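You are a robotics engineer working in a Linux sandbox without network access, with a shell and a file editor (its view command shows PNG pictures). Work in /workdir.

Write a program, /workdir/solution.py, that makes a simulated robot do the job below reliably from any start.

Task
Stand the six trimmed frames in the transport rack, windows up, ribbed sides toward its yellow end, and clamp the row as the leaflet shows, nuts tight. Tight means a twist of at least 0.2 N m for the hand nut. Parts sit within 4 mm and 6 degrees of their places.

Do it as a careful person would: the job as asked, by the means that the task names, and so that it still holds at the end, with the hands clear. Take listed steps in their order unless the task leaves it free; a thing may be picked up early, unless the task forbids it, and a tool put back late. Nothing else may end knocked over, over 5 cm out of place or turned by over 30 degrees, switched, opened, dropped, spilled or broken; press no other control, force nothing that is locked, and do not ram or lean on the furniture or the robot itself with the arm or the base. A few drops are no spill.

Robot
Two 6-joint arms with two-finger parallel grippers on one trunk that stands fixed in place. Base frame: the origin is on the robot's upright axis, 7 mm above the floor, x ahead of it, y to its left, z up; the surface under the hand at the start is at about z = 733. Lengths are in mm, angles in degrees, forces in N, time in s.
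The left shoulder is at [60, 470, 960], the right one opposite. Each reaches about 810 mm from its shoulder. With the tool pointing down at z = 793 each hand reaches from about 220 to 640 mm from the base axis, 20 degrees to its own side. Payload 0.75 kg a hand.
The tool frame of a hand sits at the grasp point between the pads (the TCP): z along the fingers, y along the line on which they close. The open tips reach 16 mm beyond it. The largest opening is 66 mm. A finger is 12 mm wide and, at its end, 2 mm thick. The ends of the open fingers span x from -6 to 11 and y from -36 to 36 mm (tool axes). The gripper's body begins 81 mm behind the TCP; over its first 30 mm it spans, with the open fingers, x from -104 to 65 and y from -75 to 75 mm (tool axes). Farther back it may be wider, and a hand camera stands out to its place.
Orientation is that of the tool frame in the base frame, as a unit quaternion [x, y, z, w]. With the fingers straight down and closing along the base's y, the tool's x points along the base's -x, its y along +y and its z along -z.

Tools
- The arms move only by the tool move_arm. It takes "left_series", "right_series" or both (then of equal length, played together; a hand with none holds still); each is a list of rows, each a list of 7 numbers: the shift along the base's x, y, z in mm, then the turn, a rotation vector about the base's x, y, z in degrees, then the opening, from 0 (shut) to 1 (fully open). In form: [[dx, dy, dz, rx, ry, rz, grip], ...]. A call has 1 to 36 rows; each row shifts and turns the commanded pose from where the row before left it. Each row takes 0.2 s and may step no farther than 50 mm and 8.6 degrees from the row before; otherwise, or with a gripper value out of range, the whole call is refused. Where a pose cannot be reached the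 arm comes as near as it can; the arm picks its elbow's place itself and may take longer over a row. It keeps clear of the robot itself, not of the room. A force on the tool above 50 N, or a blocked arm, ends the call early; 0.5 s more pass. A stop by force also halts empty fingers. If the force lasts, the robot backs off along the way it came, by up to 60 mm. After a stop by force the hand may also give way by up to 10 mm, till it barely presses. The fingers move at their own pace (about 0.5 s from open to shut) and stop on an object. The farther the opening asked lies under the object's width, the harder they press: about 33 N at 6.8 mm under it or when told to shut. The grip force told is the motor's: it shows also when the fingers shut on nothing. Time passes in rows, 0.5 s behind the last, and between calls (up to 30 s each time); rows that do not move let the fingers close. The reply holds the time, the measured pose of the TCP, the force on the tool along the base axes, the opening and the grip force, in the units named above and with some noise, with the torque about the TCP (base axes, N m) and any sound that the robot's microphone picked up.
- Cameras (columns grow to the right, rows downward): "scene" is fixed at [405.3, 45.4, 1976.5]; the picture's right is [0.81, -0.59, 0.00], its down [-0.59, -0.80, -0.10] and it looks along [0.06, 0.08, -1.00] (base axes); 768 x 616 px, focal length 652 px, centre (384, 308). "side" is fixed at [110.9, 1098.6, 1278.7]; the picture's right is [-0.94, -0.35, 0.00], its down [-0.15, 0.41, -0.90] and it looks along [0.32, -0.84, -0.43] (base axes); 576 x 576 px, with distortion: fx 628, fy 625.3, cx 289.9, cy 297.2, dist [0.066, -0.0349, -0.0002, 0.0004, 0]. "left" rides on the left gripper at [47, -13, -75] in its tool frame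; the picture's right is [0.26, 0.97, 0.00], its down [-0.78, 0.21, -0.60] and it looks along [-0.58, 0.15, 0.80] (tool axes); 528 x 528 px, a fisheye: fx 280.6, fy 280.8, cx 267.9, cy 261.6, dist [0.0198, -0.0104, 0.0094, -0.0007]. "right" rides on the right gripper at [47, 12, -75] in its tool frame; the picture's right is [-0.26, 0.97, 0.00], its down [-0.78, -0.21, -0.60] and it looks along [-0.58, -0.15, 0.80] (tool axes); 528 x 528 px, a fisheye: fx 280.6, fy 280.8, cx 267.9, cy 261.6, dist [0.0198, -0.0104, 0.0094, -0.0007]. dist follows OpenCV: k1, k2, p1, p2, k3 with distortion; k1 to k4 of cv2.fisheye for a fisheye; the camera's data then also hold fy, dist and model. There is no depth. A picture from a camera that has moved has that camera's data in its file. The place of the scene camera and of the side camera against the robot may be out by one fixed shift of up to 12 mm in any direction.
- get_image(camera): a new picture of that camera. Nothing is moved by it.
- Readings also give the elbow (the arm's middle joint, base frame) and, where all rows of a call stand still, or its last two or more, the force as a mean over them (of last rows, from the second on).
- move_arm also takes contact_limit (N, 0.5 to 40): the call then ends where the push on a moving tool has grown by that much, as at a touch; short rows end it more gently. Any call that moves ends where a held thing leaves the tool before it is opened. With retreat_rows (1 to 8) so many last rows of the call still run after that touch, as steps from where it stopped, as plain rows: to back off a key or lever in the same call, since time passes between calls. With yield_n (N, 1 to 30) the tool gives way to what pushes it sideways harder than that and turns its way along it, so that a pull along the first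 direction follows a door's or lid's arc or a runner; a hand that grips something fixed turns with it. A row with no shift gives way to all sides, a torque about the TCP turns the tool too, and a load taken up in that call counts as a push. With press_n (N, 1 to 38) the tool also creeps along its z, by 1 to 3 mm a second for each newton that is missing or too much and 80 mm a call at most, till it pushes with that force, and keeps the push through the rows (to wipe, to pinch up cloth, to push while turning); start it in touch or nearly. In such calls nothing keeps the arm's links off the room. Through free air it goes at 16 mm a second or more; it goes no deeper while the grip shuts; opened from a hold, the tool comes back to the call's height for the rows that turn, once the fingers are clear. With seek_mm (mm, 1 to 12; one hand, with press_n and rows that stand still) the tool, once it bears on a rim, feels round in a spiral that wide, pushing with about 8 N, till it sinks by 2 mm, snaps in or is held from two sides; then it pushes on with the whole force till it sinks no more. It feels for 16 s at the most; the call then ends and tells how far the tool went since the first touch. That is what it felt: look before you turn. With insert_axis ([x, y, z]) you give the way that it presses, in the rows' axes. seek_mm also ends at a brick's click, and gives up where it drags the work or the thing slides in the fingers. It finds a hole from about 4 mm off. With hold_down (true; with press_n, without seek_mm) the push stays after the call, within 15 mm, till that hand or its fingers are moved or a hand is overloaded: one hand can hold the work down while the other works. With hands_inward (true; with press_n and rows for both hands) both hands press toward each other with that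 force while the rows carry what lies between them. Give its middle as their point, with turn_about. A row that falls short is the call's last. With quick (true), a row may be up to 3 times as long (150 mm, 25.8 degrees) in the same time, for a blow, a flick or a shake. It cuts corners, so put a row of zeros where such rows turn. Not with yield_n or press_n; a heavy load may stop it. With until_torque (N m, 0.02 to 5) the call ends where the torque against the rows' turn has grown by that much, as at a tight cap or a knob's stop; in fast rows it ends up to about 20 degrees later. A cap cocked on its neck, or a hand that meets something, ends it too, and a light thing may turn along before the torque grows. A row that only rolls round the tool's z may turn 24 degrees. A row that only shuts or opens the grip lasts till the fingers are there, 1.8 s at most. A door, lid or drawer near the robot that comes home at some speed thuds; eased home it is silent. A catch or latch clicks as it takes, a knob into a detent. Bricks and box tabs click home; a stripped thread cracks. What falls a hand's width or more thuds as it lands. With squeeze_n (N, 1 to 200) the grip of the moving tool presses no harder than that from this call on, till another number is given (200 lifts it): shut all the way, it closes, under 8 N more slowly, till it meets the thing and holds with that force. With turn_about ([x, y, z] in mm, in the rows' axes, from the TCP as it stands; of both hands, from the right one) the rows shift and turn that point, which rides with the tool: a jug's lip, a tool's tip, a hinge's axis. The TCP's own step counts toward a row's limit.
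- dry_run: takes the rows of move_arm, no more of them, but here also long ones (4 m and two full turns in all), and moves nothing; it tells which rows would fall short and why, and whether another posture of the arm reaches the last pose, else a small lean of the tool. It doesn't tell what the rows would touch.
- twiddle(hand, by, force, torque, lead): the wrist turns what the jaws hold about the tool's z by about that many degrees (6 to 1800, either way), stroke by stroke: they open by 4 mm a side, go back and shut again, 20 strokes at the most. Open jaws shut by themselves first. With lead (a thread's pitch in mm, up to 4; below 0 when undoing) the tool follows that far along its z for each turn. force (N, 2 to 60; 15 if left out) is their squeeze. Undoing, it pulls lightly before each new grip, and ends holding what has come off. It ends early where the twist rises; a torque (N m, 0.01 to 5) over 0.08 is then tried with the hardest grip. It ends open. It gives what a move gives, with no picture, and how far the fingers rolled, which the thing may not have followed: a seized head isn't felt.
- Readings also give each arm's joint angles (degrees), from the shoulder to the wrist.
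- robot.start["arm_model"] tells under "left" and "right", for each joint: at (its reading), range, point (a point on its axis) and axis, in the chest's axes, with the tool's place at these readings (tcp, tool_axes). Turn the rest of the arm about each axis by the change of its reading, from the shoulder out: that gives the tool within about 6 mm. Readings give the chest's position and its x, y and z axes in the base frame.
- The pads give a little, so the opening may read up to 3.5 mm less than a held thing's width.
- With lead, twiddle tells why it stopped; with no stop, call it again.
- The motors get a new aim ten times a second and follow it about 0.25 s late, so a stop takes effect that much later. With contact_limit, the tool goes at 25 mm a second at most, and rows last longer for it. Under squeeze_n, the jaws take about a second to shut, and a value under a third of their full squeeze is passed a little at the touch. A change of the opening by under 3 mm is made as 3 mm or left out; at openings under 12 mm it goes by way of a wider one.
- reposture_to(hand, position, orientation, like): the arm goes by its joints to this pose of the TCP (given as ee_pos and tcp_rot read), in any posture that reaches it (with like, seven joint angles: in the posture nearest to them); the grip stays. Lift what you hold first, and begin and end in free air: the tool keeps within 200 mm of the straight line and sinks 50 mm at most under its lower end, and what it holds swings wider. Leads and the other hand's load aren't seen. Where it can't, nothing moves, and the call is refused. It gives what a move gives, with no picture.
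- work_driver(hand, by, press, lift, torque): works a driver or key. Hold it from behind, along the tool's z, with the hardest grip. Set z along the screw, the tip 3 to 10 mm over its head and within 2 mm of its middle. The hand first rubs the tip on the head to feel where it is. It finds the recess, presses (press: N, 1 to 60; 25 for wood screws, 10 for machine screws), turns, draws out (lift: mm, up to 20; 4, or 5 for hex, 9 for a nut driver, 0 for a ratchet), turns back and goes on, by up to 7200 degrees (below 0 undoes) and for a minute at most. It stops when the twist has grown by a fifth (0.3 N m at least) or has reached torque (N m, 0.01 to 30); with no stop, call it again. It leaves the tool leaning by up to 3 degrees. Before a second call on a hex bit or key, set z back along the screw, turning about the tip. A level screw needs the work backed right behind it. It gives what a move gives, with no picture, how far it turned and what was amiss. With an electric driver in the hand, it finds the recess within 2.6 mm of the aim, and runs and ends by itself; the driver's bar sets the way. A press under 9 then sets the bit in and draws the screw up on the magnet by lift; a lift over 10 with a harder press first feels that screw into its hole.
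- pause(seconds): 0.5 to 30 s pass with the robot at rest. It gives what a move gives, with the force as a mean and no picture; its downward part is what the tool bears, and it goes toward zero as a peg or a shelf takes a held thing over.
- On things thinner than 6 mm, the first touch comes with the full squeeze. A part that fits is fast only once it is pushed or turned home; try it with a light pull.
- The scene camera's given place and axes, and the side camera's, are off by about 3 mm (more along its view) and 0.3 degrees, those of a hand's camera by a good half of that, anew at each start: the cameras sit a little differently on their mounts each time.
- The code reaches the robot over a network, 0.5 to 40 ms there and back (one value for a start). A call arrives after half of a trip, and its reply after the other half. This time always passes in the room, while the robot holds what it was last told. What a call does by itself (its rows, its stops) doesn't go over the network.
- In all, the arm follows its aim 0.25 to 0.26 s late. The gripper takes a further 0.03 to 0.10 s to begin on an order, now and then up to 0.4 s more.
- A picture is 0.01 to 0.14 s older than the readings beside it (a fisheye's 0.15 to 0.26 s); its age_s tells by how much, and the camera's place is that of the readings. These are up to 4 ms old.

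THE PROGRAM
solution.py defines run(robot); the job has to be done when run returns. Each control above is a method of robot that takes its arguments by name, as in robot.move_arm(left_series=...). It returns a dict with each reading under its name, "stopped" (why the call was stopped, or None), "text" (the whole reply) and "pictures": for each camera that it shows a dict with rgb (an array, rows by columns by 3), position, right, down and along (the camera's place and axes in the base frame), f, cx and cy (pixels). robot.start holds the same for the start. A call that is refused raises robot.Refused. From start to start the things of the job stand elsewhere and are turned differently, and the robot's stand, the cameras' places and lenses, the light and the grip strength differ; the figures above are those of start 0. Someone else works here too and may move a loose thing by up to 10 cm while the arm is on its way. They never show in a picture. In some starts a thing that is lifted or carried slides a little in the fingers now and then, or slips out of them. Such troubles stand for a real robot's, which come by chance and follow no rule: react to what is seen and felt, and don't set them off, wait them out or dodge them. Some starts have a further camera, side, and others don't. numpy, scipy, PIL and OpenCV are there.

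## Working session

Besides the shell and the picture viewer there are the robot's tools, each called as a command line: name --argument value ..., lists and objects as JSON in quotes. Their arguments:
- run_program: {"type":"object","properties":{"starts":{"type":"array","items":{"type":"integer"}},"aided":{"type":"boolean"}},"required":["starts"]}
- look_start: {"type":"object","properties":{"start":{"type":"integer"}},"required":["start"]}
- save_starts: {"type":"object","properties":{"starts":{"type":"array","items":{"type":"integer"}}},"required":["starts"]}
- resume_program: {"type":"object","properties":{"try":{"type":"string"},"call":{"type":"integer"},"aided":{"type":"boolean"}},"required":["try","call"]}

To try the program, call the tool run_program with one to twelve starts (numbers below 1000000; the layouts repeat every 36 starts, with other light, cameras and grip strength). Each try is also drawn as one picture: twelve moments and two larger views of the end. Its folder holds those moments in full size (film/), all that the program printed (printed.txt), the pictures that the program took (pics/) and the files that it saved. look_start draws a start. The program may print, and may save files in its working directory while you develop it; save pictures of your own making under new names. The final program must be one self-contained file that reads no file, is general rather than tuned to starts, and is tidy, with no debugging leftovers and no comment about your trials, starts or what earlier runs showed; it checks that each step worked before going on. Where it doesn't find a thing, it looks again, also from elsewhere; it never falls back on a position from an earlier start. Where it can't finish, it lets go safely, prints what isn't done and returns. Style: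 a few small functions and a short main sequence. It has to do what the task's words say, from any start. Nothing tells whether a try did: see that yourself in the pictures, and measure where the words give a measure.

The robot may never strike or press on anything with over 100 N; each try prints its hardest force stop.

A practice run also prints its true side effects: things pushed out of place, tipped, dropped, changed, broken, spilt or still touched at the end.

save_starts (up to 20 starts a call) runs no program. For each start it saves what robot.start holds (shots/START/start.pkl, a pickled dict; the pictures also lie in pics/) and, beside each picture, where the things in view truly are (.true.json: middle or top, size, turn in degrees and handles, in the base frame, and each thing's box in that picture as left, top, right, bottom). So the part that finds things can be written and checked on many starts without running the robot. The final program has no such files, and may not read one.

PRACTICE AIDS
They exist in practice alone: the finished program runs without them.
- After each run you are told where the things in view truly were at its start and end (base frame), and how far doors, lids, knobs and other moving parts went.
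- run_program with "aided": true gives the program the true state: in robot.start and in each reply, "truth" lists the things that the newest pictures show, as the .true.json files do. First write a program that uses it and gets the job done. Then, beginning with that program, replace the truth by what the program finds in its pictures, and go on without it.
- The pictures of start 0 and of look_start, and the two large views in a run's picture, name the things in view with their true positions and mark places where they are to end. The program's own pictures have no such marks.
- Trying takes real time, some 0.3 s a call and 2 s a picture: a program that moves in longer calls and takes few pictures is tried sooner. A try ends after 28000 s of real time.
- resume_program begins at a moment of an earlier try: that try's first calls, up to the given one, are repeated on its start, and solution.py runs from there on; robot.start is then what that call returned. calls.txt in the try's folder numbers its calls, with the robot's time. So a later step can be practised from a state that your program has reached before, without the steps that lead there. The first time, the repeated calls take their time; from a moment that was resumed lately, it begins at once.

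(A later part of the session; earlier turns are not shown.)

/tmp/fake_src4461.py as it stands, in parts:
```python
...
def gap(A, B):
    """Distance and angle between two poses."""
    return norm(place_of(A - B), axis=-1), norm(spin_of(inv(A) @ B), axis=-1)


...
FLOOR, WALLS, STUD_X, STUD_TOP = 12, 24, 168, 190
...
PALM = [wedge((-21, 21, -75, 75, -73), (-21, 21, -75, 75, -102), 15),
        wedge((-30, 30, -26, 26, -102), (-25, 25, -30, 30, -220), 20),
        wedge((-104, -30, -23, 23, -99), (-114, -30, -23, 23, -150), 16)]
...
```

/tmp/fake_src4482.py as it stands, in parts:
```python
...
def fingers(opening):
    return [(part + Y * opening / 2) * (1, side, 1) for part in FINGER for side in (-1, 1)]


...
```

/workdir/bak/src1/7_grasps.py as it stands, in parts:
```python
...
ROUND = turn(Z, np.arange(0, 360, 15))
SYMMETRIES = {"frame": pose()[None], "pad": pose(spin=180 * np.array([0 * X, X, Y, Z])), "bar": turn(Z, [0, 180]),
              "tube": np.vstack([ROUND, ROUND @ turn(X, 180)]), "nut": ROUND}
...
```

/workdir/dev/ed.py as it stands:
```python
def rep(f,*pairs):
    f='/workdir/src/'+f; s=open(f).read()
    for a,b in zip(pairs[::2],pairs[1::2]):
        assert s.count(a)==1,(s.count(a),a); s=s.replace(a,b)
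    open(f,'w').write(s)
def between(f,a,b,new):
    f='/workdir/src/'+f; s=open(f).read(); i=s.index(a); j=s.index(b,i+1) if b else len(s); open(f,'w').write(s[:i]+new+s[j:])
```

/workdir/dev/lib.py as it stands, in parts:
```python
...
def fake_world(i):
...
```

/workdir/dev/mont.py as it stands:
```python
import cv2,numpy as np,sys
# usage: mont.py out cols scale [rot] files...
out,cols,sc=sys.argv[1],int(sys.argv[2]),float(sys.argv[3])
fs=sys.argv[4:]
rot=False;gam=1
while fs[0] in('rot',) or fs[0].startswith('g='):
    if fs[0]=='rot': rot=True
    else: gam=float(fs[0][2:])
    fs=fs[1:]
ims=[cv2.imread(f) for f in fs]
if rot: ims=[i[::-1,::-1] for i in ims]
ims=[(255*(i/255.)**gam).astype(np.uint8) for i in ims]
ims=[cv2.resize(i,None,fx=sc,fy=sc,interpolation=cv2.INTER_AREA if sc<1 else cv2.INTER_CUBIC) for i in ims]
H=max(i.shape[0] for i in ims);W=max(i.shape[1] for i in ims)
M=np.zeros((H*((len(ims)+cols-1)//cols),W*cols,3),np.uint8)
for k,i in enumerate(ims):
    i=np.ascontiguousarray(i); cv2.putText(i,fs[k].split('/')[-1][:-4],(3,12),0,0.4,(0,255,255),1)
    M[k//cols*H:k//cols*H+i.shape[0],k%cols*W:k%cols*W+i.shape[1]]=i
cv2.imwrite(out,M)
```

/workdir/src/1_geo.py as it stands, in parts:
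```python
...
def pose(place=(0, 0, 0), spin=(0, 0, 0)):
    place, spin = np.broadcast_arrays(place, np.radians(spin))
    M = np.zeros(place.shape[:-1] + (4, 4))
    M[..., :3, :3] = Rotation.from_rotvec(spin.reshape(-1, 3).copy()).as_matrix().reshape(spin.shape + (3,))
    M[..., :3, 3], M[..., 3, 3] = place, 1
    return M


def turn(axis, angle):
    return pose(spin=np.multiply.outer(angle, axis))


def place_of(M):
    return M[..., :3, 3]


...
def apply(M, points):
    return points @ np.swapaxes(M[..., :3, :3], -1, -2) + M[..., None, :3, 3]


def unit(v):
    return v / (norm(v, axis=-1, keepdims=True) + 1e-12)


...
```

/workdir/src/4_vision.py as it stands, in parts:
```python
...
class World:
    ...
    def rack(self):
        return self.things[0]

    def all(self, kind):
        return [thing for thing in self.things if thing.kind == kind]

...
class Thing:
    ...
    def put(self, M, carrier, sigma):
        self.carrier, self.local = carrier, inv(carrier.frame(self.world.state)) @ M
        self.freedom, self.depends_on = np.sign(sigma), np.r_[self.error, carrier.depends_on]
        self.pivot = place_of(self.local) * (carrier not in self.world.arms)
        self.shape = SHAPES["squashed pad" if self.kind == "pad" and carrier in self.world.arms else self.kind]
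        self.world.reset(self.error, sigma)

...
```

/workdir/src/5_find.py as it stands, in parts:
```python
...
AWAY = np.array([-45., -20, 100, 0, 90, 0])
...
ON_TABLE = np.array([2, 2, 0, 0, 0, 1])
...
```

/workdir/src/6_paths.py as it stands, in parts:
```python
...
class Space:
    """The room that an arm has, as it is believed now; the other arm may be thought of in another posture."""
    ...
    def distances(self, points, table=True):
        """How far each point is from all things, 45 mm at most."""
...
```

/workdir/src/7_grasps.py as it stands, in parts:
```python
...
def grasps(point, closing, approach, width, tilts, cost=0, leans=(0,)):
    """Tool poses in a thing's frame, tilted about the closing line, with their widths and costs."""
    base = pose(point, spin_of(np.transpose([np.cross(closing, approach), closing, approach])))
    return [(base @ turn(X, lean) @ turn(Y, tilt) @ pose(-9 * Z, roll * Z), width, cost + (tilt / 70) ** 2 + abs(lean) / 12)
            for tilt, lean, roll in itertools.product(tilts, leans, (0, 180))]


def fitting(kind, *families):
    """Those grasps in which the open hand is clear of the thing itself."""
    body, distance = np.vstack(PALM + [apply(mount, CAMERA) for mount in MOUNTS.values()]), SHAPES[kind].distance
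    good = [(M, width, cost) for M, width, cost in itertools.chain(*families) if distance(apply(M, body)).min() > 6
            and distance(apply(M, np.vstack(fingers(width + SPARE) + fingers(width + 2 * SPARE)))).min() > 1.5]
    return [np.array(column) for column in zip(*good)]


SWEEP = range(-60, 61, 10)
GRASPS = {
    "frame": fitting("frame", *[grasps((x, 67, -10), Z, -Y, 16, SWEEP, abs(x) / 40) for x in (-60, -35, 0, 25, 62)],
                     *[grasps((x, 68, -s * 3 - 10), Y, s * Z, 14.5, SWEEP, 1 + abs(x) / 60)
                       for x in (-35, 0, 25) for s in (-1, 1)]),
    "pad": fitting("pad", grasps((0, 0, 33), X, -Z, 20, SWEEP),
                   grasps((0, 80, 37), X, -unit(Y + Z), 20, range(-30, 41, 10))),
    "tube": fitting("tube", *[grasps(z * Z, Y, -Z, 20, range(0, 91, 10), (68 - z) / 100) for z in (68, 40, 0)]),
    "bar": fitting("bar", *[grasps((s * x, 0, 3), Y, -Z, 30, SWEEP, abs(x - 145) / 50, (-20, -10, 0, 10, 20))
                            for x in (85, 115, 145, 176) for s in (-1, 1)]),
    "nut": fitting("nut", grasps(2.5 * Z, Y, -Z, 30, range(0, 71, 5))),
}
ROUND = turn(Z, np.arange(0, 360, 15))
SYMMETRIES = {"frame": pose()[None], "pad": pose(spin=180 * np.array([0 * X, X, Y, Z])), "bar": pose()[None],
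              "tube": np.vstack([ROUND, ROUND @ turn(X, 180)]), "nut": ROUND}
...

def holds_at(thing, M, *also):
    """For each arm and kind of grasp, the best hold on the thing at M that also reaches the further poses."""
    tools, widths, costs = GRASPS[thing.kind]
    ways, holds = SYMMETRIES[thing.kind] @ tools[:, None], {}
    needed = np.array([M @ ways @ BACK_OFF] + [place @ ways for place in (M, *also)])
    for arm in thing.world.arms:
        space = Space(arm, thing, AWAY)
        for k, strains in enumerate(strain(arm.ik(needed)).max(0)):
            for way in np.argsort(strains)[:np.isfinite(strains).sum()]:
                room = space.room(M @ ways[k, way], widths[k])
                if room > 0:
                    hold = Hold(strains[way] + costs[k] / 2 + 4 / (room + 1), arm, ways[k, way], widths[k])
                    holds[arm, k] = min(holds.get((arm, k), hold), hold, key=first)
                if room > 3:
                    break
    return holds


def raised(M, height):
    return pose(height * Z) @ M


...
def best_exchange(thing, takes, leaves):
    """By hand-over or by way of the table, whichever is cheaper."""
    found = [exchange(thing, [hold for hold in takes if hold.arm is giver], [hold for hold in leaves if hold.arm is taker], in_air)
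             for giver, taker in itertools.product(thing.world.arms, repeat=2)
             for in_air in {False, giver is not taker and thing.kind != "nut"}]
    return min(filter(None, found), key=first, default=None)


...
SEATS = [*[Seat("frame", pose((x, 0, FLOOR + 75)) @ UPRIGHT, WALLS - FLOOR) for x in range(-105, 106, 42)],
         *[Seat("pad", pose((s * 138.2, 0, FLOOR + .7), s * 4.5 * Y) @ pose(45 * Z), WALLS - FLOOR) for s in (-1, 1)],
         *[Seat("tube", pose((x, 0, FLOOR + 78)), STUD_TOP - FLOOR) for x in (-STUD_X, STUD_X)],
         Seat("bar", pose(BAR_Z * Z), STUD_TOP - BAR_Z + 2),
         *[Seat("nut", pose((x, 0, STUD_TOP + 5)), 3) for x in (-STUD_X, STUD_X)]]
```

View /workdir/start0/pics/000_scene.png

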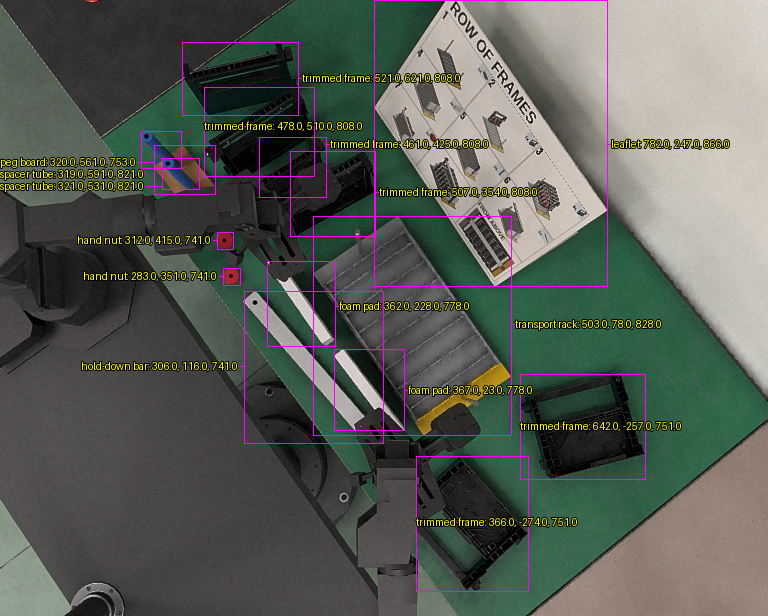

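```bash
cd /workdir/dev && cat > t10.py <<'E'
exec(open('lib.py').read())
for st in range(36):
    w=fake_world(st); o=[]
    R=w.rack.pose
    for t in w.all('frame'):
        M=t.pose
        tk=holds_at(t,M,raised(M,45))
        if M[2,2]>.9:
            o.append('(%d,%d) top->%d d%d n%d'%(M[0,3],M[1,3],np.degrees(np.arctan2(M[1,1],M[0,1])),norm((place_of(M)+67*M[:3,1]-w.arms[1].shoulder)[:2]),len(tk)))
        elif len(tk)<10: o.append('STAND(%d,%d) n%d'%(M[0,3],M[1,3],len(tk)))
    print(st,'rack(%d,%d) %d'%(R[0,3],R[1,3],np.degrees(np.arctan2(R[1,0],R[0,0]))),*o,flush=True)
E
python3 t10.py
```

```text
0 rack(503,78) -92 (365,-267) top->-174 d308 n50 (648,-259) top->68 d671 n0
1 rack(516,12) -74 (403,-383) top->-171 d288 n50 (670,-323) top->-70 d638 n11
2 rack(578,-31) -91 (426,-360) top->6 d448 n49 (647,-420) top->-78 d601 n16
3 rack(537,-63) 104 (327,-412) top->7 d340 n41 (650,-428) top->-117 d559 n28
4 rack(532,-22) -103 (312,-328) top->-6 d345 n41 (533,-394) top->26 d543 n36
5 rack(512,-42) -89 (320,-440) top->-6 d327 n50 (590,-385) top->-49 d574 n28
6 rack(573,42) -97 (415,-319) top->173 d330 n42 (692,-322) top->18 d715 n0
7 rack(570,-23) -99 (325,-375) top->-179 d219 n0 (581,-377) top->101 d533 n12
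8 rack(585,-24) -89 (454,-385) top->172 d341 n50 (666,-343) top->173 d556 n32
9 rack(487,42) -81 (402,-293) top->13 d450 n46 (676,-266) top->-91 d629 n12
10 rack(477,-32) -83 (410,-391) top->-4 d423 n43 (702,-316) top->-111 d625 n16
11 rack(568,-122) -76 (530,-509) top->102 d457 n9 (748,-406) top->13 d757 n0
12 rack(555,1) -97 (394,-303) top->-5 d431 n48 (653,-331) top->92 d626 n18
13 rack(570,7) -73 (454,-426) top->17 d462 n50 (647,-371) top->18 d661 n0
14 rack(532,12) -89 (421,-336) top->8 d451 n49 (749,-286) top->170 d653 n0
15 rack(585,-22) -80 (487,-459) top->24 d490 n40 (733,-341) top->143 d642 n10
16 rack(574,-140) -106 STAND(653,109) n8 STAND(706,221) n5 (360,-453) top->-14 d364 n50 (561,-524) top->-117 d483 n20
17 rack(561,67) -97 (383,-396) top->-18 d391 n50 (676,-327) top->44 d691 n0
18 rack(483,-93) -101 (322,-364) top->85 d319 n33 (582,-503) top->68 d548 n32
19 rack(563,-15) -72 (485,-395) top->38 d491 n39 (701,-357) top->-174 d584 n18
20 rack(490,141) -86 (410,-224) top->3 d485 n48 (635,-195) top->-60 d646 n7
21 rack(569,-18) -89 (356,-334) top->-8 d383 n50 (599,-401) top->84 d563 n30
22 rack(550,-13) -78 (482,-463) top->31 d481 n42 (692,-318) top->-179 d585 n28
23 rack(540,-116) -99 (294,-425) top->-4 d303 n43 (518,-507) top->166 d394 n47
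24 rack(608,-193) -83 (449,-555) top->14 d459 n41 (639,-506) top->177 d513 n45
25 rack(545,20) -83 (429,-357) top->-177 d321 n50 (725,-304) top->-11 d746 n0
26 rack(616,55) -98 (393,-246) top->-5 d455 n48 (629,-282) top->173 d540 n37
27 rack(489,10) -78 (458,-336) top->13 d487 n47 (728,-242) top->-76 d703 n2
28 rack(545,-41) -89 (382,-415) top->-6 d391 n50 (669,-405) top->-115 d581 n26
29 rack(491,43) -100 (309,-297) top->-18 d347 n45 (661,-237) top->-99 d613 n20
30 rack(540,69) -65 (412,-274) top->-169 d340 n50 (707,-320) top->-135 d608 n16
31 rack(530,-38) 81 (349,-355) top->-170 d246 n48 (588,-394) top->128 d503 n36
32 rack(573,-13) -81 (359,-350) top->-6 d382 n50 (586,-364) top->97 d546 n17
33 rack(589,53) -84 (400,-267) top->-176 d337 n48 (633,-300) top->-139 d537 n36
34 rack(569,69) -83 (419,-312) top->75 d437 n30 (734,-287) top->180 d633 n0
35 rack(507,42) -79 (437,-342) top->-169 d332 n50 (716,-329) top->132 d640 n15
```

```bash
cd /workdir && ls pics | head -50; ls runs/024_start6 runs/012_start9 | head -40
```

```text
runs/012_start9:
calls.txt
ck120.pkl
ck172.pkl
ck203.pkl
ck253.pkl
ck318.pkl
ck373.pkl
ck396.pkl
film
film.png
log.txt
pics
printed.txt
solution.py
v001.jpg
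v002.jpg
v003.jpg
v004.jpg
v005.jpg
v006.jpg
v007.jpg
v008.jpg
v009.jpg
v010.jpg
v011.jpg
v012.jpg
v013.jpg
v014.jpg
v015.jpg
v016.jpg
v017.jpg
v018.jpg
v019.jpg
v020.jpg
v021.jpg
v022.jpg
v023.jpg
v024.jpg
v025.jpg
```

```bash
cd /workdir && ls runs/009_start9/pics | head -100 | tr '\n' ' '; grep -n "LEG\|v0[0-9][0-9] right" runs/009_start9/log.txt | head -60; ls runs/010_start9/pics | wc -l
```

```text
000_left.json 000_left.png 000_right.json 000_right.png 000_scene.json 000_scene.png 000_side.json 000_side.png 007_scene.json 007_scene.png 010_left.json 010_left.png 013_left.json 013_left.png 017_left.json 017_left.png 020_left.json 020_left.png 024_left.json 024_left.png 026_left.json 026_left.png 029_left.json 029_left.png 031_left.json 031_left.png 034_left.json 034_left.png 039_right.json 039_right.png 042_right.json 042_right.png 044_right.json 044_right.png 047_right.json 047_right.png 050_right.json 050_right.png 054_right.json 054_right.png 057_right.json 057_right.png 059_right.json 059_right.png 063_right.json 063_right.png 068_left.json 068_left.png 070_left.json 070_left.png 074_left.json 074_left.png 079_left.json 079_left.png 083_left.json 083_left.png 088_left.json 088_left.png 091_right.json 091_right.png 096_right.json 096_right.png 107_right.json 107_right.png 110_right.json 110_right.png 114_right.json 114_right.png 12:[28 77s 46/48] v011 right  d460 moved 0.0 0.0 err [ 0.2  0.6 -0.6 -0.   0.   0. ]
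13:[30 84s 49/52] v012 right *ra8 d480 moved 2.5 0.2 err [ 1.8  2.3  0.2 -0.   0.   0.3]
14:[32 88s 52/55] v013 right *ra9 d429 moved 3.6 0.0 err [ 0.6  2.8  3.5 -0.   0.   0.3]
15:[34 92s 54/57] v014 right *ra8 d558 moved 0.8 0.0 err [ 1.   2.9  2.8 -0.   0.   0.3]
16:[36 99s 58/61] v015 right *ra8 d547 moved 1.2 0.1 err [ 1.7  3.   1.8 -0.   0.   0.4]
17:[39 111s 63/67] v016 right *ra8 d612 moved 0.3 0.0 err [ 1.7  3.1  2.2 -0.   0.   0.4]
18:[41 116s 66/69] v017 right *ra7 d674 moved 1.0 0.1 err [ 2.2  3.1  1.4 -0.  -0.   0.5]
19:[43 121s 68/72] v018 right *ra7 d688 moved 1.1 0.0 err [ 2.9  3.6  0.6 -0.  -0.   0.5]
20:[46 133s 74/78] v019 right *ra8 d776 moved 0.2 0.0 err [ 2.9  3.6  0.4 -0.  -0.   0.5]
31:[47 140s 77/84] v030 right ra9 fr8 fr9 fr8 fr7 fr9 pa9 tu9 pa9 tu9 ba9 nu7 nu6 bo9 le9
32:[47 140s 77/85] v031 right ra9 fr9 fr9 fr9 fr8 fr8 fr7 pa9 tu9 pa9 tu8 ba6 nu6 bo9 le8
33:[47 140s 77/85] v032 right ra9 fr9 fr7 fr9 pa9 pa9 ba9 le9
34:[47 140s 77/86] v033 right ra8 fr8 fr9 fr9 fr9 pa9 pa9 ba9 nu5 le8
35:[47 140s 77/86] v034 right ra8 fr6 fr8 pa9 pa9 ba8
36:[47 140s 77/87] v035 right ra9 fr7 fr8 pa9 pa9 ba9 le9
37:[47 140s 77/87] v036 right ra6 fr7 fr9 pa9
38:[47 140s 77/88] v037 right ra3 fr9 fr8
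39:[47 140s 77/88] v038 right ra8 fr9 fr7 fr7 fr9 fr8 fr9 le9
65:[68 205s 108/127] v045 right fr8 pa8 pa8 *ba5 d151 moved 1.7 0.1 err [-0.2  0.8  1.6  0.   0.  -0.3]
66:[72 218s 116/136] v046 right ra6 fr9 fr7 pa8 pa9 tu9 *ba8 nu4 bo9 d194 moved 0.7 0.1 err [ 0.2  1.1  1.1  0.   0.  -0.4]
74
```

```bash
cd /workdir && grep -n "LEG\|gripped\|\*fr" runs/008_start9/log.txt | cut -c1-170 | tail -40; ls runs/008_start9/pics | grep right.png | tr '\n' ' '
```

```text
000_right.png grep: runs/008_start9/log.txt: No such file or directory
```

```bash
cd /workdir && for d in runs/00[3-9]* runs/01[01]*; do echo $d $(ls $d/pics | wc -l) $(ls $d | grep -c log.txt); done; grep -n "LEG\|gripped\|right.*\*fr" runs/010_start9/log.txt | cut -c1-170 | tail -30
```

```text
runs/003_start4 8 0
runs/004_start0 44 0
runs/005_start0 132 0
runs/005_start4 132 0
runs/005_start9 132 0
runs/006_start4 8 0
runs/007_start9 96 0
runs/008_start0 8 0
runs/008_start4 8 0
runs/008_start9 8 0
runs/009_start9 68 1
runs/010_start9 74 1
runs/011_start9 20 1
52:[37 97s 54/71] LEG frame left [  0.  70. -10.] [ 0.34 -0.94  0.  ] [-0. -0. -1.] [472.39 146.55 834.37] 12
54:[45 118s 65/83] gripped 16.3 [ 0.13 -0.34 -0.79]
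57:[54 146s 87/108] v034 right ra8 *fr8 fr9 fr9 fr9 pa9 tu8 bo9 le1 d205 moved 2.5 1.0 err [ 1.5  2.2  0.7  1.1 -0.3  0.3]
58:[61 172s 107/130] v035 right ra8 *fr8 fr9 fr9 pa9 pa8 nu7 le9 d212 moved 0.8 0.8 err [ 1.6  1.4  0.7  0.3 -0.4  0.4]
67:[75 203s 127/155] v038 right ra7 *fr6 pa9 ba9 d146 moved 0.5 0.0 err [ 0.9 -0.3  0.6 -0.  -0.   0.2]
68:[75 203s 127/160] LEG frame right [-35.  68.  -1.] [ 0.17 -0.   -0.98] [-0.  1. -0.] [506.03 -61.46 832.63] 12
69:[79 225s 137/170] v039 right *fr5 fr9 d168 moved 0.4 0.0 err [ 0.9  0.   0.5 -0.  -0.   0.2]
70:[82 230s 140/173] gripped 14.5 [ 0.57 -0.29  0.32]
72:[84 233s 142/176] v040 right *fr8 fr9 d136 moved 1.4 1.2 err [ 0.6  1.5 -0.1 -1.2 -0.6  0.4]
75:[94 267s 172/211] v043 right ra7 fr6 fr7 *fr7 pa7 d135 moved 0.2 0.1 err [ 2.6  0.7 -0.4 -0.7  0.6  0.1]
81:[110 295s 193/236] v046 right ra7 fr2 fr6 *fr7 d135 moved 0.4 0.1 err [ 2.7  0.5 -1.1 -0.7  0.  -0.2]
86:[120 312s 204/248] v047 right ra6 fr8 fr9 fr9 *fr7 fr9 le7 d196 moved 1.6 0.7 err [ 2.2  0.7  0.2  0.1 -0.1  0.8]
92:    arm,hold,opening,target=next_leg(thing,seat); log('LEG',kind,arm.name,place_of(hold),hold[:3,2],hold[:3,1],place_of(target.pose),target.depth)
```

```bash
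cd /workdir && ls runs/010_start9/pics | grep png | tr '\n' ' '; ls runs/022_start6/pics | grep right.png | tr '\n' ' '
```

```text
000_left.png 000_right.png 000_scene.png 000_side.png 007_scene.png 011_left.png 014_left.png 017_left.png 019_left.png 021_left.png 024_left.png 026_left.png 030_right.png 033_right.png 036_right.png 038_right.png 041_right.png 043_right.png 046_right.png 049_left.png 056_left.png 062_left.png 071_right.png 080_right.png 081_left.png 092_left.png 097_right.png 102_right.png 108_right.png 116_left.png 119_left.png 120_right.png 132_left.png 137_left.png 138_right.png 149_right.png 151_left.png 000_right.png 008_right.png 012_right.png 015_right.png 019_right.png 022_right.png 025_right.png 029_right.png 032_right.png 036_right.png 039_right.png 
```

```bash
cd /workdir && python3 dev/mont.py /tmp/m.png 2 1.5 g=0.5 runs/010_start9/pics/{116_left,119_left,132_left,071_right}.png
```

```text
(no output)
```

View /tmp/m.png

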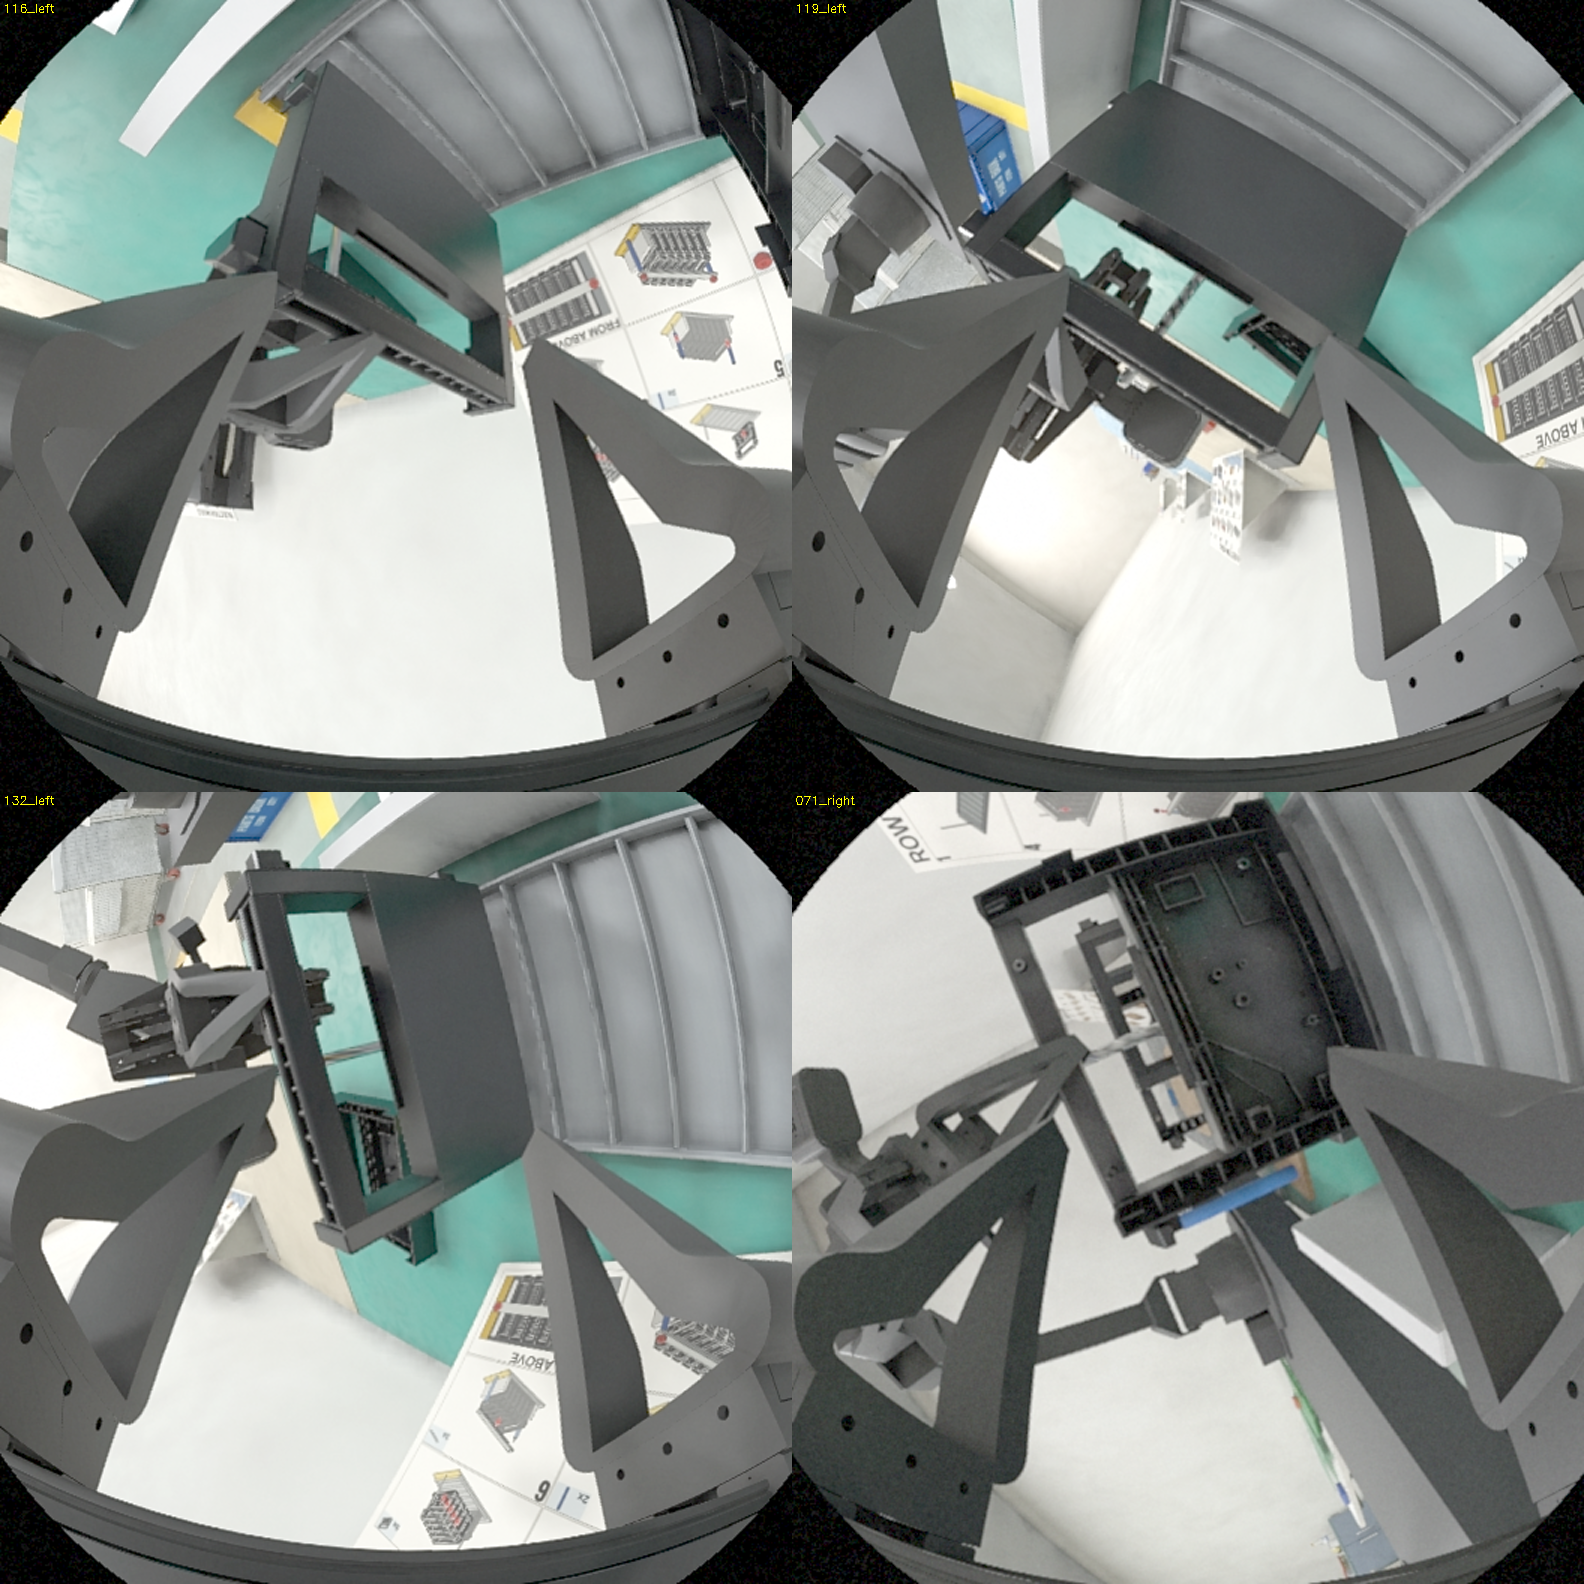

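```bash
cd /workdir/dev && cat > t11.py <<'E'
exec(open('lib.py').read())
w=fake_world(9)
for t,s in zip(w.all('frame'),SEATS): t.put(w.rack.pose@s.local,w,ON_TABLE)
pad=w.all('pad')[0]; R=w.rack.pose; sp=Space(w.arms[0],pad,AWAY)
for s in(-1,1):
  for lean,up in((4.5,0),(8,0),(8,6)):
    M=R@pose((s*138.2,0,FLOOR+.7+up),s*lean*Y)@pose(45*Z)
    for y,z in((80,37),(83,40),(70,40),(45,40)):
        o=[]
        for tilt in range(0,81,10):
            a=np.radians(tilt); g=grasps((0,-y,z),X,np.array([0,np.sin(a),-np.cos(a)]),20,[0])[0][0]
            T=M@g
            o.append('%5.1f/%4.1f/%3.0f'%(*[sp.distances(apply(T,np.vstack(fingers(op)))).min() for op in(10,22)],sp.distances(apply(T,PALM[0])).min()))
        print(s,lean,up,y,z,*o)
E
python3 t11.py
```

```text
-1 4.5 0 80 37  -6.4/-5.0/ 17  -6.1/-5.1/ 17  -4.3/-4.5/ 19  -3.5/-5.2/ 22  -0.9/-2.7/ 26   1.7/-2.7/ 31   5.5/ 1.3/ 39   7.9/ 2.5/ 45   8.6/ 2.8/ 45
-1 4.5 0 83 40  -6.7/-5.1/ 20  -4.6/-5.5/ 20  -3.7/-5.5/ 22  -2.7/-4.8/ 26   1.8/-2.1/ 30   2.0/ 0.3/ 35   7.5/ 3.0/ 42   9.2/ 3.8/ 45   9.7/ 4.2/ 45
-1 4.5 0 70 40  -6.7/-5.1/ 20  -6.4/-5.0/ 18  -4.1/-5.7/ 18  -4.3/-5.8/ 20  -2.3/-5.3/ 22  -1.9/-3.6/ 24   1.6/-3.8/ 29   3.4/ 0.1/ 38   5.2/-0.2/ 45
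-1 4.5 0 45 40  -6.7/-5.1/ 20  -6.5/-5.1/ 15  -6.7/-5.1/  9  -5.5/-6.2/  7  -6.5/-5.4/  6  -5.6/-6.4/  6  -4.5/-5.4/  8  -4.4/-6.2/ 13  -3.6/-5.5/ 20
-1 8 0 80 37   0.9/-5.1/ 18   1.1/-4.0/ 18   1.1/-3.9/ 21   1.8/-1.6/ 23   5.8/ 1.1/ 28   7.7/ 3.9/ 32  10.6/ 6.2/ 39  13.5/ 7.8/ 45  12.8/ 7.2/ 45
-1 8 0 83 40   1.3/-3.9/ 21   1.5/-3.8/ 21   1.7/-2.2/ 24   3.0/-0.2/ 27   7.8/ 3.5/ 32  10.2/ 4.3/ 36  12.7/ 7.9/ 43  14.8/ 9.3/ 45  14.1/ 8.6/ 45
-1 8 0 70 40   1.3/-3.9/ 21   1.2/-3.8/ 19   1.5/-3.0/ 19   1.2/-3.3/ 21   2.4/-1.1/ 24   5.4/ 0.3/ 26   6.8/ 2.3/ 30   9.3/ 3.9/ 38   9.9/ 4.0/ 45
-1 8 0 45 40   1.3/-3.9/ 20   0.5/-5.1/ 16   0.1/-5.1/ 10  -0.8/-4.3/  8  -0.6/-5.2/  8  -0.7/-3.6/  9  -0.9/-3.6/ 11   0.6/-3.1/ 13   0.8/-4.2/ 20
-1 8 6 80 37   0.9/-2.2/ 24   1.3/-1.4/ 24   1.2/-1.1/ 26   3.8/-0.6/ 28   5.8/ 2.1/ 33   9.3/ 3.9/ 35  10.6/ 6.2/ 41  13.5/ 7.8/ 45  12.8/ 7.2/ 45
-1 8 6 83 40   2.0/-1.0/ 27   2.2/-1.0/ 27   3.8/-0.7/ 30   5.7/-0.2/ 32   8.0/ 3.5/ 37  10.5/ 5.3/ 39  12.7/ 7.1/ 44  14.7/ 9.3/ 45  14.1/ 8.6/ 45
-1 8 6 70 40   2.0/-1.0/ 27   1.7/-1.3/ 25   1.7/-1.4/ 25   2.1/-1.3/ 26   3.6/-1.1/ 28   5.4/ 1.3/ 30   8.3/ 2.7/ 33   9.2/ 3.8/ 38   9.9/ 4.0/ 45
-1 8 6 45 40   2.0/-1.0/ 20   0.5/-4.7/ 22   0.1/-4.4/ 16  -0.8/-4.5/ 13  -0.6/-3.8/ 13  -0.7/-3.3/ 11  -0.3/-3.6/ 11   0.6/-3.2/ 14   0.8/-4.0/ 20
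1 4.5 0 80 37  -3.0/-3.0/ 17  -3.4/-3.4/ 17  -3.7/-4.3/ 19  -3.4/-3.1/ 22  -0.9/-2.7/ 26   2.7/-2.7/ 31   5.1/ 1.3/ 25  -5.4/-5.5/ 13  -8.8/-9.1/  8
1 4.5 0 83 40  -4.6/-5.0/ 20  -3.7/-4.6/ 20  -3.5/-3.6/ 22  -0.5/-3.3/ 26   2.8/-2.1/ 30   3.0/ 0.3/ 35   7.0/ 3.0/ 29  -3.0/-2.5/ 17  -9.5/-9.2/ 11
1 4.5 0 70 40  -3.5/-3.5/ 20  -2.9/-2.9/ 18  -3.0/-3.2/ 18  -3.6/-4.3/ 20  -2.0/-3.5/ 22  -1.1/-1.9/ 24   1.6/-3.3/ 28   0.5/ 1.0/ 13  -8.0/-7.7/ -2
1 4.5 0 45 40   3.0/ 3.0/ 20  -3.0/-3.5/ 15  -2.6/-3.7/  9  -2.4/-1.9/  7  -1.6/-2.6/  6  -1.5/-4.1/  6  -2.9/-4.1/  8  -1.2/-1.6/ 13  -1.0/-1.0/  1
1 8 0 80 37   3.9/-2.1/ 19   4.2/-1.2/ 19   4.1/-1.9/ 21   4.8/-0.4/ 24   7.2/ 1.8/ 28   8.6/ 4.6/ 32   2.5/ 2.8/ 23  -6.8/-6.8/ 11  -8.6/-8.9/  8
1 8 0 83 40   4.3/-1.6/ 22   4.5/-1.4/ 22   4.6/-0.5/ 25   5.9/ 1.3/ 28   8.7/ 4.8/ 32  11.2/ 5.3/ 36   4.8/ 4.3/ 26  -4.1/-4.7/ 15  -9.7/-9.4/ 11
1 8 0 70 40   4.3/-1.6/ 22   4.2/-1.8/ 20   4.1/-1.0/ 20   4.2/-1.7/ 22   5.2/-0.2/ 24   6.4/ 1.3/ 26   6.0/ 2.8/ 25   0.1/ 0.8/ 11  -7.8/-7.5/ -1
1 8 0 45 40   5.2/ 3.0/ 20   3.5/-2.5/ 17   3.1/-1.1/ 12   2.6/-0.3/  9   2.0/-0.6/  9   2.0/-1.7/  9   0.9/-2.1/ 11   0.7/-0.2/ 13   0.9/-1.0/  0
1 8 6 80 37   3.9/-1.4/ 25   4.2/-1.2/ 25   4.1/ 0.8/ 26   5.9/ 2.0/ 29   8.2/ 3.5/ 33  10.2/ 4.7/ 35   8.5/ 6.8/ 29  -1.9/-1.9/ 16  -7.2/-6.4/  8
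1 8 6 83 40   4.8/ 0.8/ 28   5.2/ 1.5/ 28   5.8/ 2.3/ 30   8.5/ 2.8/ 33  10.3/ 4.9/ 37  11.4/ 6.1/ 40  10.7/ 8.0/ 32   0.5/ 1.1/ 20  -8.7/-7.8/ 11
1 8 6 70 40   4.8/ 0.8/ 28   4.3/-0.1/ 26   4.1/ 0.6/ 26   4.6/ 1.4/ 27   5.8/ 1.9/ 28   7.1/ 2.6/ 30   9.0/ 3.7/ 31   2.7/ 2.7/ 17  -5.1/-5.9/  2
1 8 6 45 40   5.6/ 4.1/ 20   3.5/-2.5/ 23   3.1/-2.3/ 17   2.2/-2.6/ 14   2.4/-3.5/ 13   2.4/-2.4/ 11   0.9/-2.5/ 11   0.7/-1.2/ 14   0.9/-1.2/  4
```

```bash
cd /workdir && grep -h "REPLY" runs/0*/log.txt | cut -c1-260 | sed 's/^\[[^]]*\]//' | sort | uniq -c | sort -rn | head -20; grep -n -A22 "LEG bar" runs/012_start9/log.txt | cut -c1-200
```

```text
      1  REPLY {'stops so far': '1, the hardest at 60 N'}
      1  REPLY {'stopped': 'the jaws are shut, and hold nothing'}
      1  REPLY {'stopped': 'the grip shut on nothing'}
      1  REPLY {'stopped': 'the grip shut on nothing', 'heard': 'thud', 'fingers rolled': 150.0, 'strokes': 2}
      1  REPLY {'stopped': 'stopped in row 3 (left hand): the held thing left the tool; the commanded pose is now the measured one', 'stopped in row 3 (left hand)': 'the held thing left the tool; the commanded pose is now the measured one'}
      1  REPLY {'stopped': 'stopped in row 11 (left hand): the force on the tool passed its limit at 60 N (the readings are from after the stop); the commanded pose is now the measured one', 'stops so far': '1, the hardest at 60 N', 'stopped in row 11
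89:[322 847s 407/475] LEG bar left [-3.08  0.   11.46] [ 0.34 -0.   -0.94] [-0.  1. -0.] [491.63  43.09 914.87] 20
90-[328 868s 418/488] v037 left ra9 *ba9 d140 moved 0.1 0.0 err [ 1.5 -0.1 -0.1 -0.  -0.  -0.4]
91-[333 876s 424/493] gripped 29.8 [ 1.5  -0.13  0.14]
92-[334 879s 427/496] lifted [-0.08  0.63  0.36  0.6  -0.34 -0.91] [-1.48  2.41 -6.79]
93-[335 879s 428/498] v038 left ra9 *ba9 d100 moved 1.2 0.4 err [ 2.1  0.7 -0.5 -0.   1.6 -0. ]
94-[340 900s 448/521] v039 right ra8 fr7 fr9 fr9 fr9 fr7 tu9 *ba8 le7 d199 moved 1.1 0.6 err [ 2.7  1.1 -0.2  0.3  0.5 -0.5]
95-[344 912s 461/536] v040 right ra5 fr6 fr9 fr8 fr7 fr8 *ba9 nu4 bo7 le6 d240 moved 1.6 0.3 err [ 2.9 -0.5 -0.1  0.3  0.6 -0.2]
96-[345 912s 463/538] v041 left ra3 fr8 fr9 *ba7 le9 d101 moved 0.5 0.2 err [ 3.4 -0.4 -0.2  0.4  0.5 -0.3]
97-[345 912s 463/538] in hand [-2.48 -0.01 -0.71 -0.29 -0.26  0.32]
98-[350 920s 470/545] hover [-0.53  0.35 24.07] [-0.22  0.17 -0.14]
99-[351 922s 474/549] down 10 [ 0.12 -1.61 13.28] [-0.22  0.02 -0.01] [ 0.05  0.2  -0.95  0.13  0.59  0.19]
100-[352 924s 478/553] down -3 [ 0.41 -2.17 11.95] [-0.85 -0.32  0.14] [ 0.   -0.58 -1.58  0.3   1.29  0.47]
101-[357 938s 494/571] v042 right ra7 fr7 fr9 fr9 fr8 fr5 pa9 pa8 tu9 *ba8 nu7 le6 d205 moved 0.3 0.8 err [ 3.5  0.1 -0.3  0.8  0.7  0.2]
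102-[361 950s 506/585] v043 right fr5 fr8 fr7 fr7 pa9 *ba8 nu5 bo7 le6 d219 moved 0.8 1.0 err [ 3.4 -0.5  0.2  0.9 -0.3  0. ]
103-[362 950s 508/588] v044 left ra9 fr8 fr9 *ba8 le9 d101 moved 0.6 0.7 err [ 3.5 -0.1 -0.2  0.8  0.4 -0.1]
104-[362 950s 508/588] in hand [-2.57 -0.06 -0.59 -0.81  0.44  0.51]
105-[366 957s 513/594] hover [-0.75 -0.49 23.42] [ 0.03  0.04 -0.01]
106-[367 959s 517/597] down 10 [-0.44 -0.57 13.13] [-0.12 -0.   -0.14] [ 0.03 -0.07 -0.44  0.09  0.44 -0.01]
107-[368 962s 522/602] down -3 [-0.24 -0.63  1.75] [-0.33 -0.39  0.11] [ 0.08 -0.58  0.25 -0.03 -0.23  0.14]
108-[373 970s 529/611] v045 left ra8 fr8 fr8 fr9 *ba7 le8 d163 moved 1.6 1.3 err [ 4.2 -0.4 -0.8 -0.1 -1.6 -0.4]
109-[373 970s 529/611] SEATED [ 0.69 -0.4   0.31] [-0.1  -1.58 -0.28]
110-[373 970s 529/611] checkpoint (11, 'nut')
111-[376 981s 535/618] v046 left fr9 fr8 fr5 *nu7 bo8 d159 moved 0.3 0.1 err [ 2.6  0.3 -0.1 -0.   0.  -0. ]
```

```bash
cd /workdir/src && PYTHONPATH=../dev python3 - <<'E'
from ed import *
between('7_grasps.py','SWEEP = range','ROUND = turn','''SWEEP = range(-60, 61, 10)
GRASPS = {
    "frame": fitting("frame", *[grasps((x, 67, -10), Z, -Y, 16, SWEEP, abs(x) / 40) for x in (-35, 0, 25)],
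                     *[grasps((x, 68, -s * 3 - 10), Y, s * Z, 14.5, SWEEP, 1 + abs(x) / 60)
                       for x in (-35, 0, 25) for s in (-1, 1)]),
    "pad": fitting("pad", grasps((0, 0, 33), X, -Z, 18, SWEEP),
                   grasps((0, 80, 37), X, -unit(Y + Z), 18, range(-30, 31, 5))),
    "tube": fitting("tube", *[grasps(z * Z, Y, -Z, 20, range(0, 91, 10), (68 - z) / 100) for z in (68, 40, 0)]),
    "bar": fitting("bar", grasps(3 * Z, Y, -Z, 30, range(-60, 61, 5), leans=range(-21, 22, 7))),
    "nut": fitting("nut", grasps(2.5 * Z, Y, -Z, 30, range(0, 71, 5))),
}
MAKESHIFT = fitting("frame", grasps((0, 68, -7), Y, -Z, 19, SWEEP, leans=(-20, -12, 12, 20)),
                    grasps((0, -74, 16), Y, -Z, 4, SWEEP, 1, leans=(-12, -6, 0, 6, 12)))
''')
rep('7_grasps.py','"bar": pose()[None],','"bar": turn(Z, [0, 180]),',
'''def holds_at(thing, M, *also):
    """For each arm and kind of grasp, the best hold on the thing at M that also reaches the further poses."""
    tools, widths, costs = GRASPS[thing.kind]
''','''def holds_at(thing, M, *also, among=None):
    """For each arm and kind of grasp, the best hold on the thing at M that also reaches the further poses."""
    tools, widths, costs = among or GRASPS[thing.kind]
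''',
'pose((s * 138.2, 0, FLOOR + .7), s * 4.5 * Y) @ pose(45 * Z), WALLS - FLOOR)','pose((s * 138.2, 0, FLOOR + 3), s * 8 * Y) @ pose(45 * Z), WALLS - FLOOR - 2)')
E
mv 8_skills.py ../bak/8_skills_old.py; cd ../dev; cat > t9.py <<'E'
exec(open('lib.py').read())
def d(h,M):
    T=M@h.grasp; return '%s%d%s@%d(%.1f)'%(h.arm.name[0].upper(),np.degrees(np.arccos(-T[2,2]*.999999)),'v' if abs(T[2,1])>.7 else 'l%d'%np.degrees(np.arccos(abs(h.grasp[:3,1]).max()*.9999)) if abs(T[2,1])>.1 else '',(h.grasp@pose(9*Z))[0,3]*1.001,h.cost)
KINDS=sys.argv[2].split(',')
print({k:len(v[0]) for k,v in GRASPS.items()},len(MAKESHIFT[0]))
for st in eval(sys.argv[1]):
    w=fake_world(st); out=[]; t0=time.time()
    for seat in SEATS:
        M=w.rack.pose@seat.local
        free=sorted((t for t in w.all(seat.kind) if not t.seat),key=lambda t:((inv(w.rack.pose)@t.pose)[0,3]>0,gap(t.pose,M)[0])); thing=free[0]
        if seat.kind in KINDS:
            also=[raised(M,seat.depth+15)]+[M@turn(Z,-35)]*(seat.kind=='nut')
            leaves=holds_at(free[0],M,*also); o=None
            for thing in free:
                takes=holds_at(thing,thing.pose,raised(thing.pose,45)); c=takes.keys()&leaves.keys()
                if takes: break
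            if c: o=d(leaves[min(c,key=lambda k:takes[k].cost+leaves[k].cost)],M)
            elif not takes and seat.kind=='frame':
                takes=holds_at(thing,thing.pose,raised(thing.pose,45),among=MAKESHIFT); h=min(takes.values(),key=first,default=None); o=h and 'MS%d:'%h.width+d(h,thing.pose)
            else:
                e=best_exchange(thing,takes.values(),leaves.values())
                if e: o=e[1].arm.name[0]+'_^'[e[5]]+d(e[2],M)
            out.append(seat.kind[0]+':'+(o or 'XXX%d/%d'%(len(takes),len(leaves))))
        thing.put(w.rack.pose@pose((np.sign(seat.local[0,3])*138.5,0,57)) if seat.kind=='pad' else M,w,ON_TABLE); thing.seat=seat
    print(st,' '.join(out).replace('@0',''),'%.0fs'%(time.time()-t0),flush=True)
E
(python3 t9.py 'range(0,18)' pad,bar,nut > /tmp/a.txt & python3 t9.py 'range(18,36)' pad,bar,nut > /tmp/b.txt; wait); cat /tmp/a.txt /tmp/b.txt
```

```text
{'frame': 181, 'pad': 52, 'tube': 56, 'bar': 244, 'nut': 30} 123
0 p:L60l0(1.2) p:R50l0(1.2) b:L20(1.3) n:L0(0.6) n:L45(1.6) 5s
1 p:L45l0(1.8) p:R60l0(1.2) b:XXX0/58 n:L0(0.6) n:l_R35(0.7) 6s
2 p:l_L65l0(1.0) p:R60l0(1.0) b:XXX112/2 n:L20(1.0) n:l_R40(0.7) 10s
3 p:R60l0(1.3) p:R70l0(1.0) b:R45(2.2) n:l_R20(0.7) n:XXX0/36 5s
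4 p:l_L70l0(1.2) p:R50l0(1.2) b:R40(1.6) n:L15(1.0) n:l_R35(0.7) 6s
5 p:l_L65l0(1.0) p:R60l0(1.0) b:R40(1.6) n:L10(0.8) n:l_R35(0.7) 6s
6 p:l_L65l0(1.2) p:R60l0(1.0) b:XXX112/4 n:L15(0.9) n:l_R25(0.7) 10s
7 p:l_L60l0(1.2) p:R60l0(1.0) b:R45(1.8) n:L25(0.9) n:l_R30(0.7) 5s
8 p:l_L70l0(1.1) p:R60l0(1.1) b:XXX68/0 n:L20(0.9) n:l_R35(0.9) 6s
9 p:L45l0(1.8) p:R60l0(1.1) b:L15(2.0) n:L0(0.6) n:l_R30(0.7) 7s
10 p:L50l0(1.6) p:R50l0(1.3) b:R40(1.6) n:L0(0.7) n:l_R30(0.6) 7s
11 p:l^R65l0(1.0) p:XXX50/0 b:XXX56/22 n:L25(1.0) n:l_R20(0.7) 9s
12 p:L45l0(1.8) p:R60l0(1.0) b:R45(2.0) n:L15(0.9) n:l_R30(0.7) 5s
13 p:r^L60l0(1.0) p:R60l0(1.3) b:L45(1.9) n:L5(0.8) n:l_R35(0.8) 5s
14 p:L45l0(1.8) p:R60l0(1.0) b:L40(2.0) n:L5(0.8) n:l_R30(0.7) 5s
15 p:l_L65l0(1.0) p:R60l0(1.2) b:XXX100/0 n:L15(0.8) n:l_R35(0.8) 6s
16 p:L45l0(1.7) p:R60l0(1.0) b:R40(1.6) n:L50(1.4) n:l_R30(0.6) 5s
17 p:l_L65l0(1.2) p:R60l0(1.0) b:L45(2.8) n:L10(0.8) n:l_R25(0.8) 6s
{'frame': 181, 'pad': 52, 'tube': 56, 'bar': 244, 'nut': 30} 123
18 p:L45l0(1.8) p:R45l0(1.3) b:R10(1.6) n:L20(0.8) n:XXX0/30 6s
19 p:L60l0(1.0) p:R60l0(1.4) b:r_L45(2.1) n:L5(0.8) n:l_R35(0.8) 6s
20 p:L50l0(1.6) p:R50l0(1.2) b:L5(1.2) n:L0(0.5) n:L45(1.1) 6s
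21 p:l_L65l0(1.0) p:R60l0(1.1) b:XXX112/2 n:L15(1.0) n:l_R25(0.7) 10s
22 p:L60l0(1.0) p:R60l0(1.2) b:r_L45(2.1) n:L10(0.7) n:l_R35(0.7) 6s
23 p:L45l0(1.7) p:R60l0(1.0) b:R15(2.0) n:L30(1.0) n:l_R15(0.6) 5s
24 p:R45l0(1.8) p:XXX50/0 b:R45(2.2) n:L50(1.4) n:l_R30(0.7) 5s
25 p:L50l0(1.5) p:R60l0(1.1) b:L40(1.9) n:L5(0.8) n:l_R30(0.7) 5s
26 p:l_L65l0(1.2) p:R60l0(1.0) b:XXX74/0 n:L25(0.9) n:l_R45(0.8) 5s
27 p:l_L60l0(1.2) p:R60l0(1.1) b:L21l7(2.5) n:L0(0.6) n:l_R20(0.8) 6s
28 p:L60l0(1.0) p:R60l0(1.1) b:R45(1.6) n:L15(0.9) n:l_R25(0.6) 5s
29 p:L45l0(2.0) p:R50l0(1.2) b:L25(1.7) n:L5(0.7) n:XXX0/42 5s
30 p:r^L60l0(1.1) p:R60l0(1.3) b:L25(1.4) n:L0(0.6) n:l_R40(1.0) 6s
31 p:R60l0(0.9) p:L45l0(1.2) b:R40(1.6) n:l_R20(0.6) n:L15(0.9) 5s
32 p:L50l0(1.6) p:R60l0(1.2) b:XXX112/0 n:L15(0.8) n:l_R30(0.8) 6s
33 p:L60l0(1.1) p:R60l0(1.1) b:L45(2.5) n:L10(0.8) n:l_R35(0.9) 4s
34 p:l_L65l0(1.0) p:R60l0(1.0) b:L40(1.8) n:L5(0.7) n:l_R45(0.8) 5s
35 p:l_L60l0(1.2) p:R60l0(1.1) b:L25(1.4) n:L0(0.6) n:XXX0/26 6s
```

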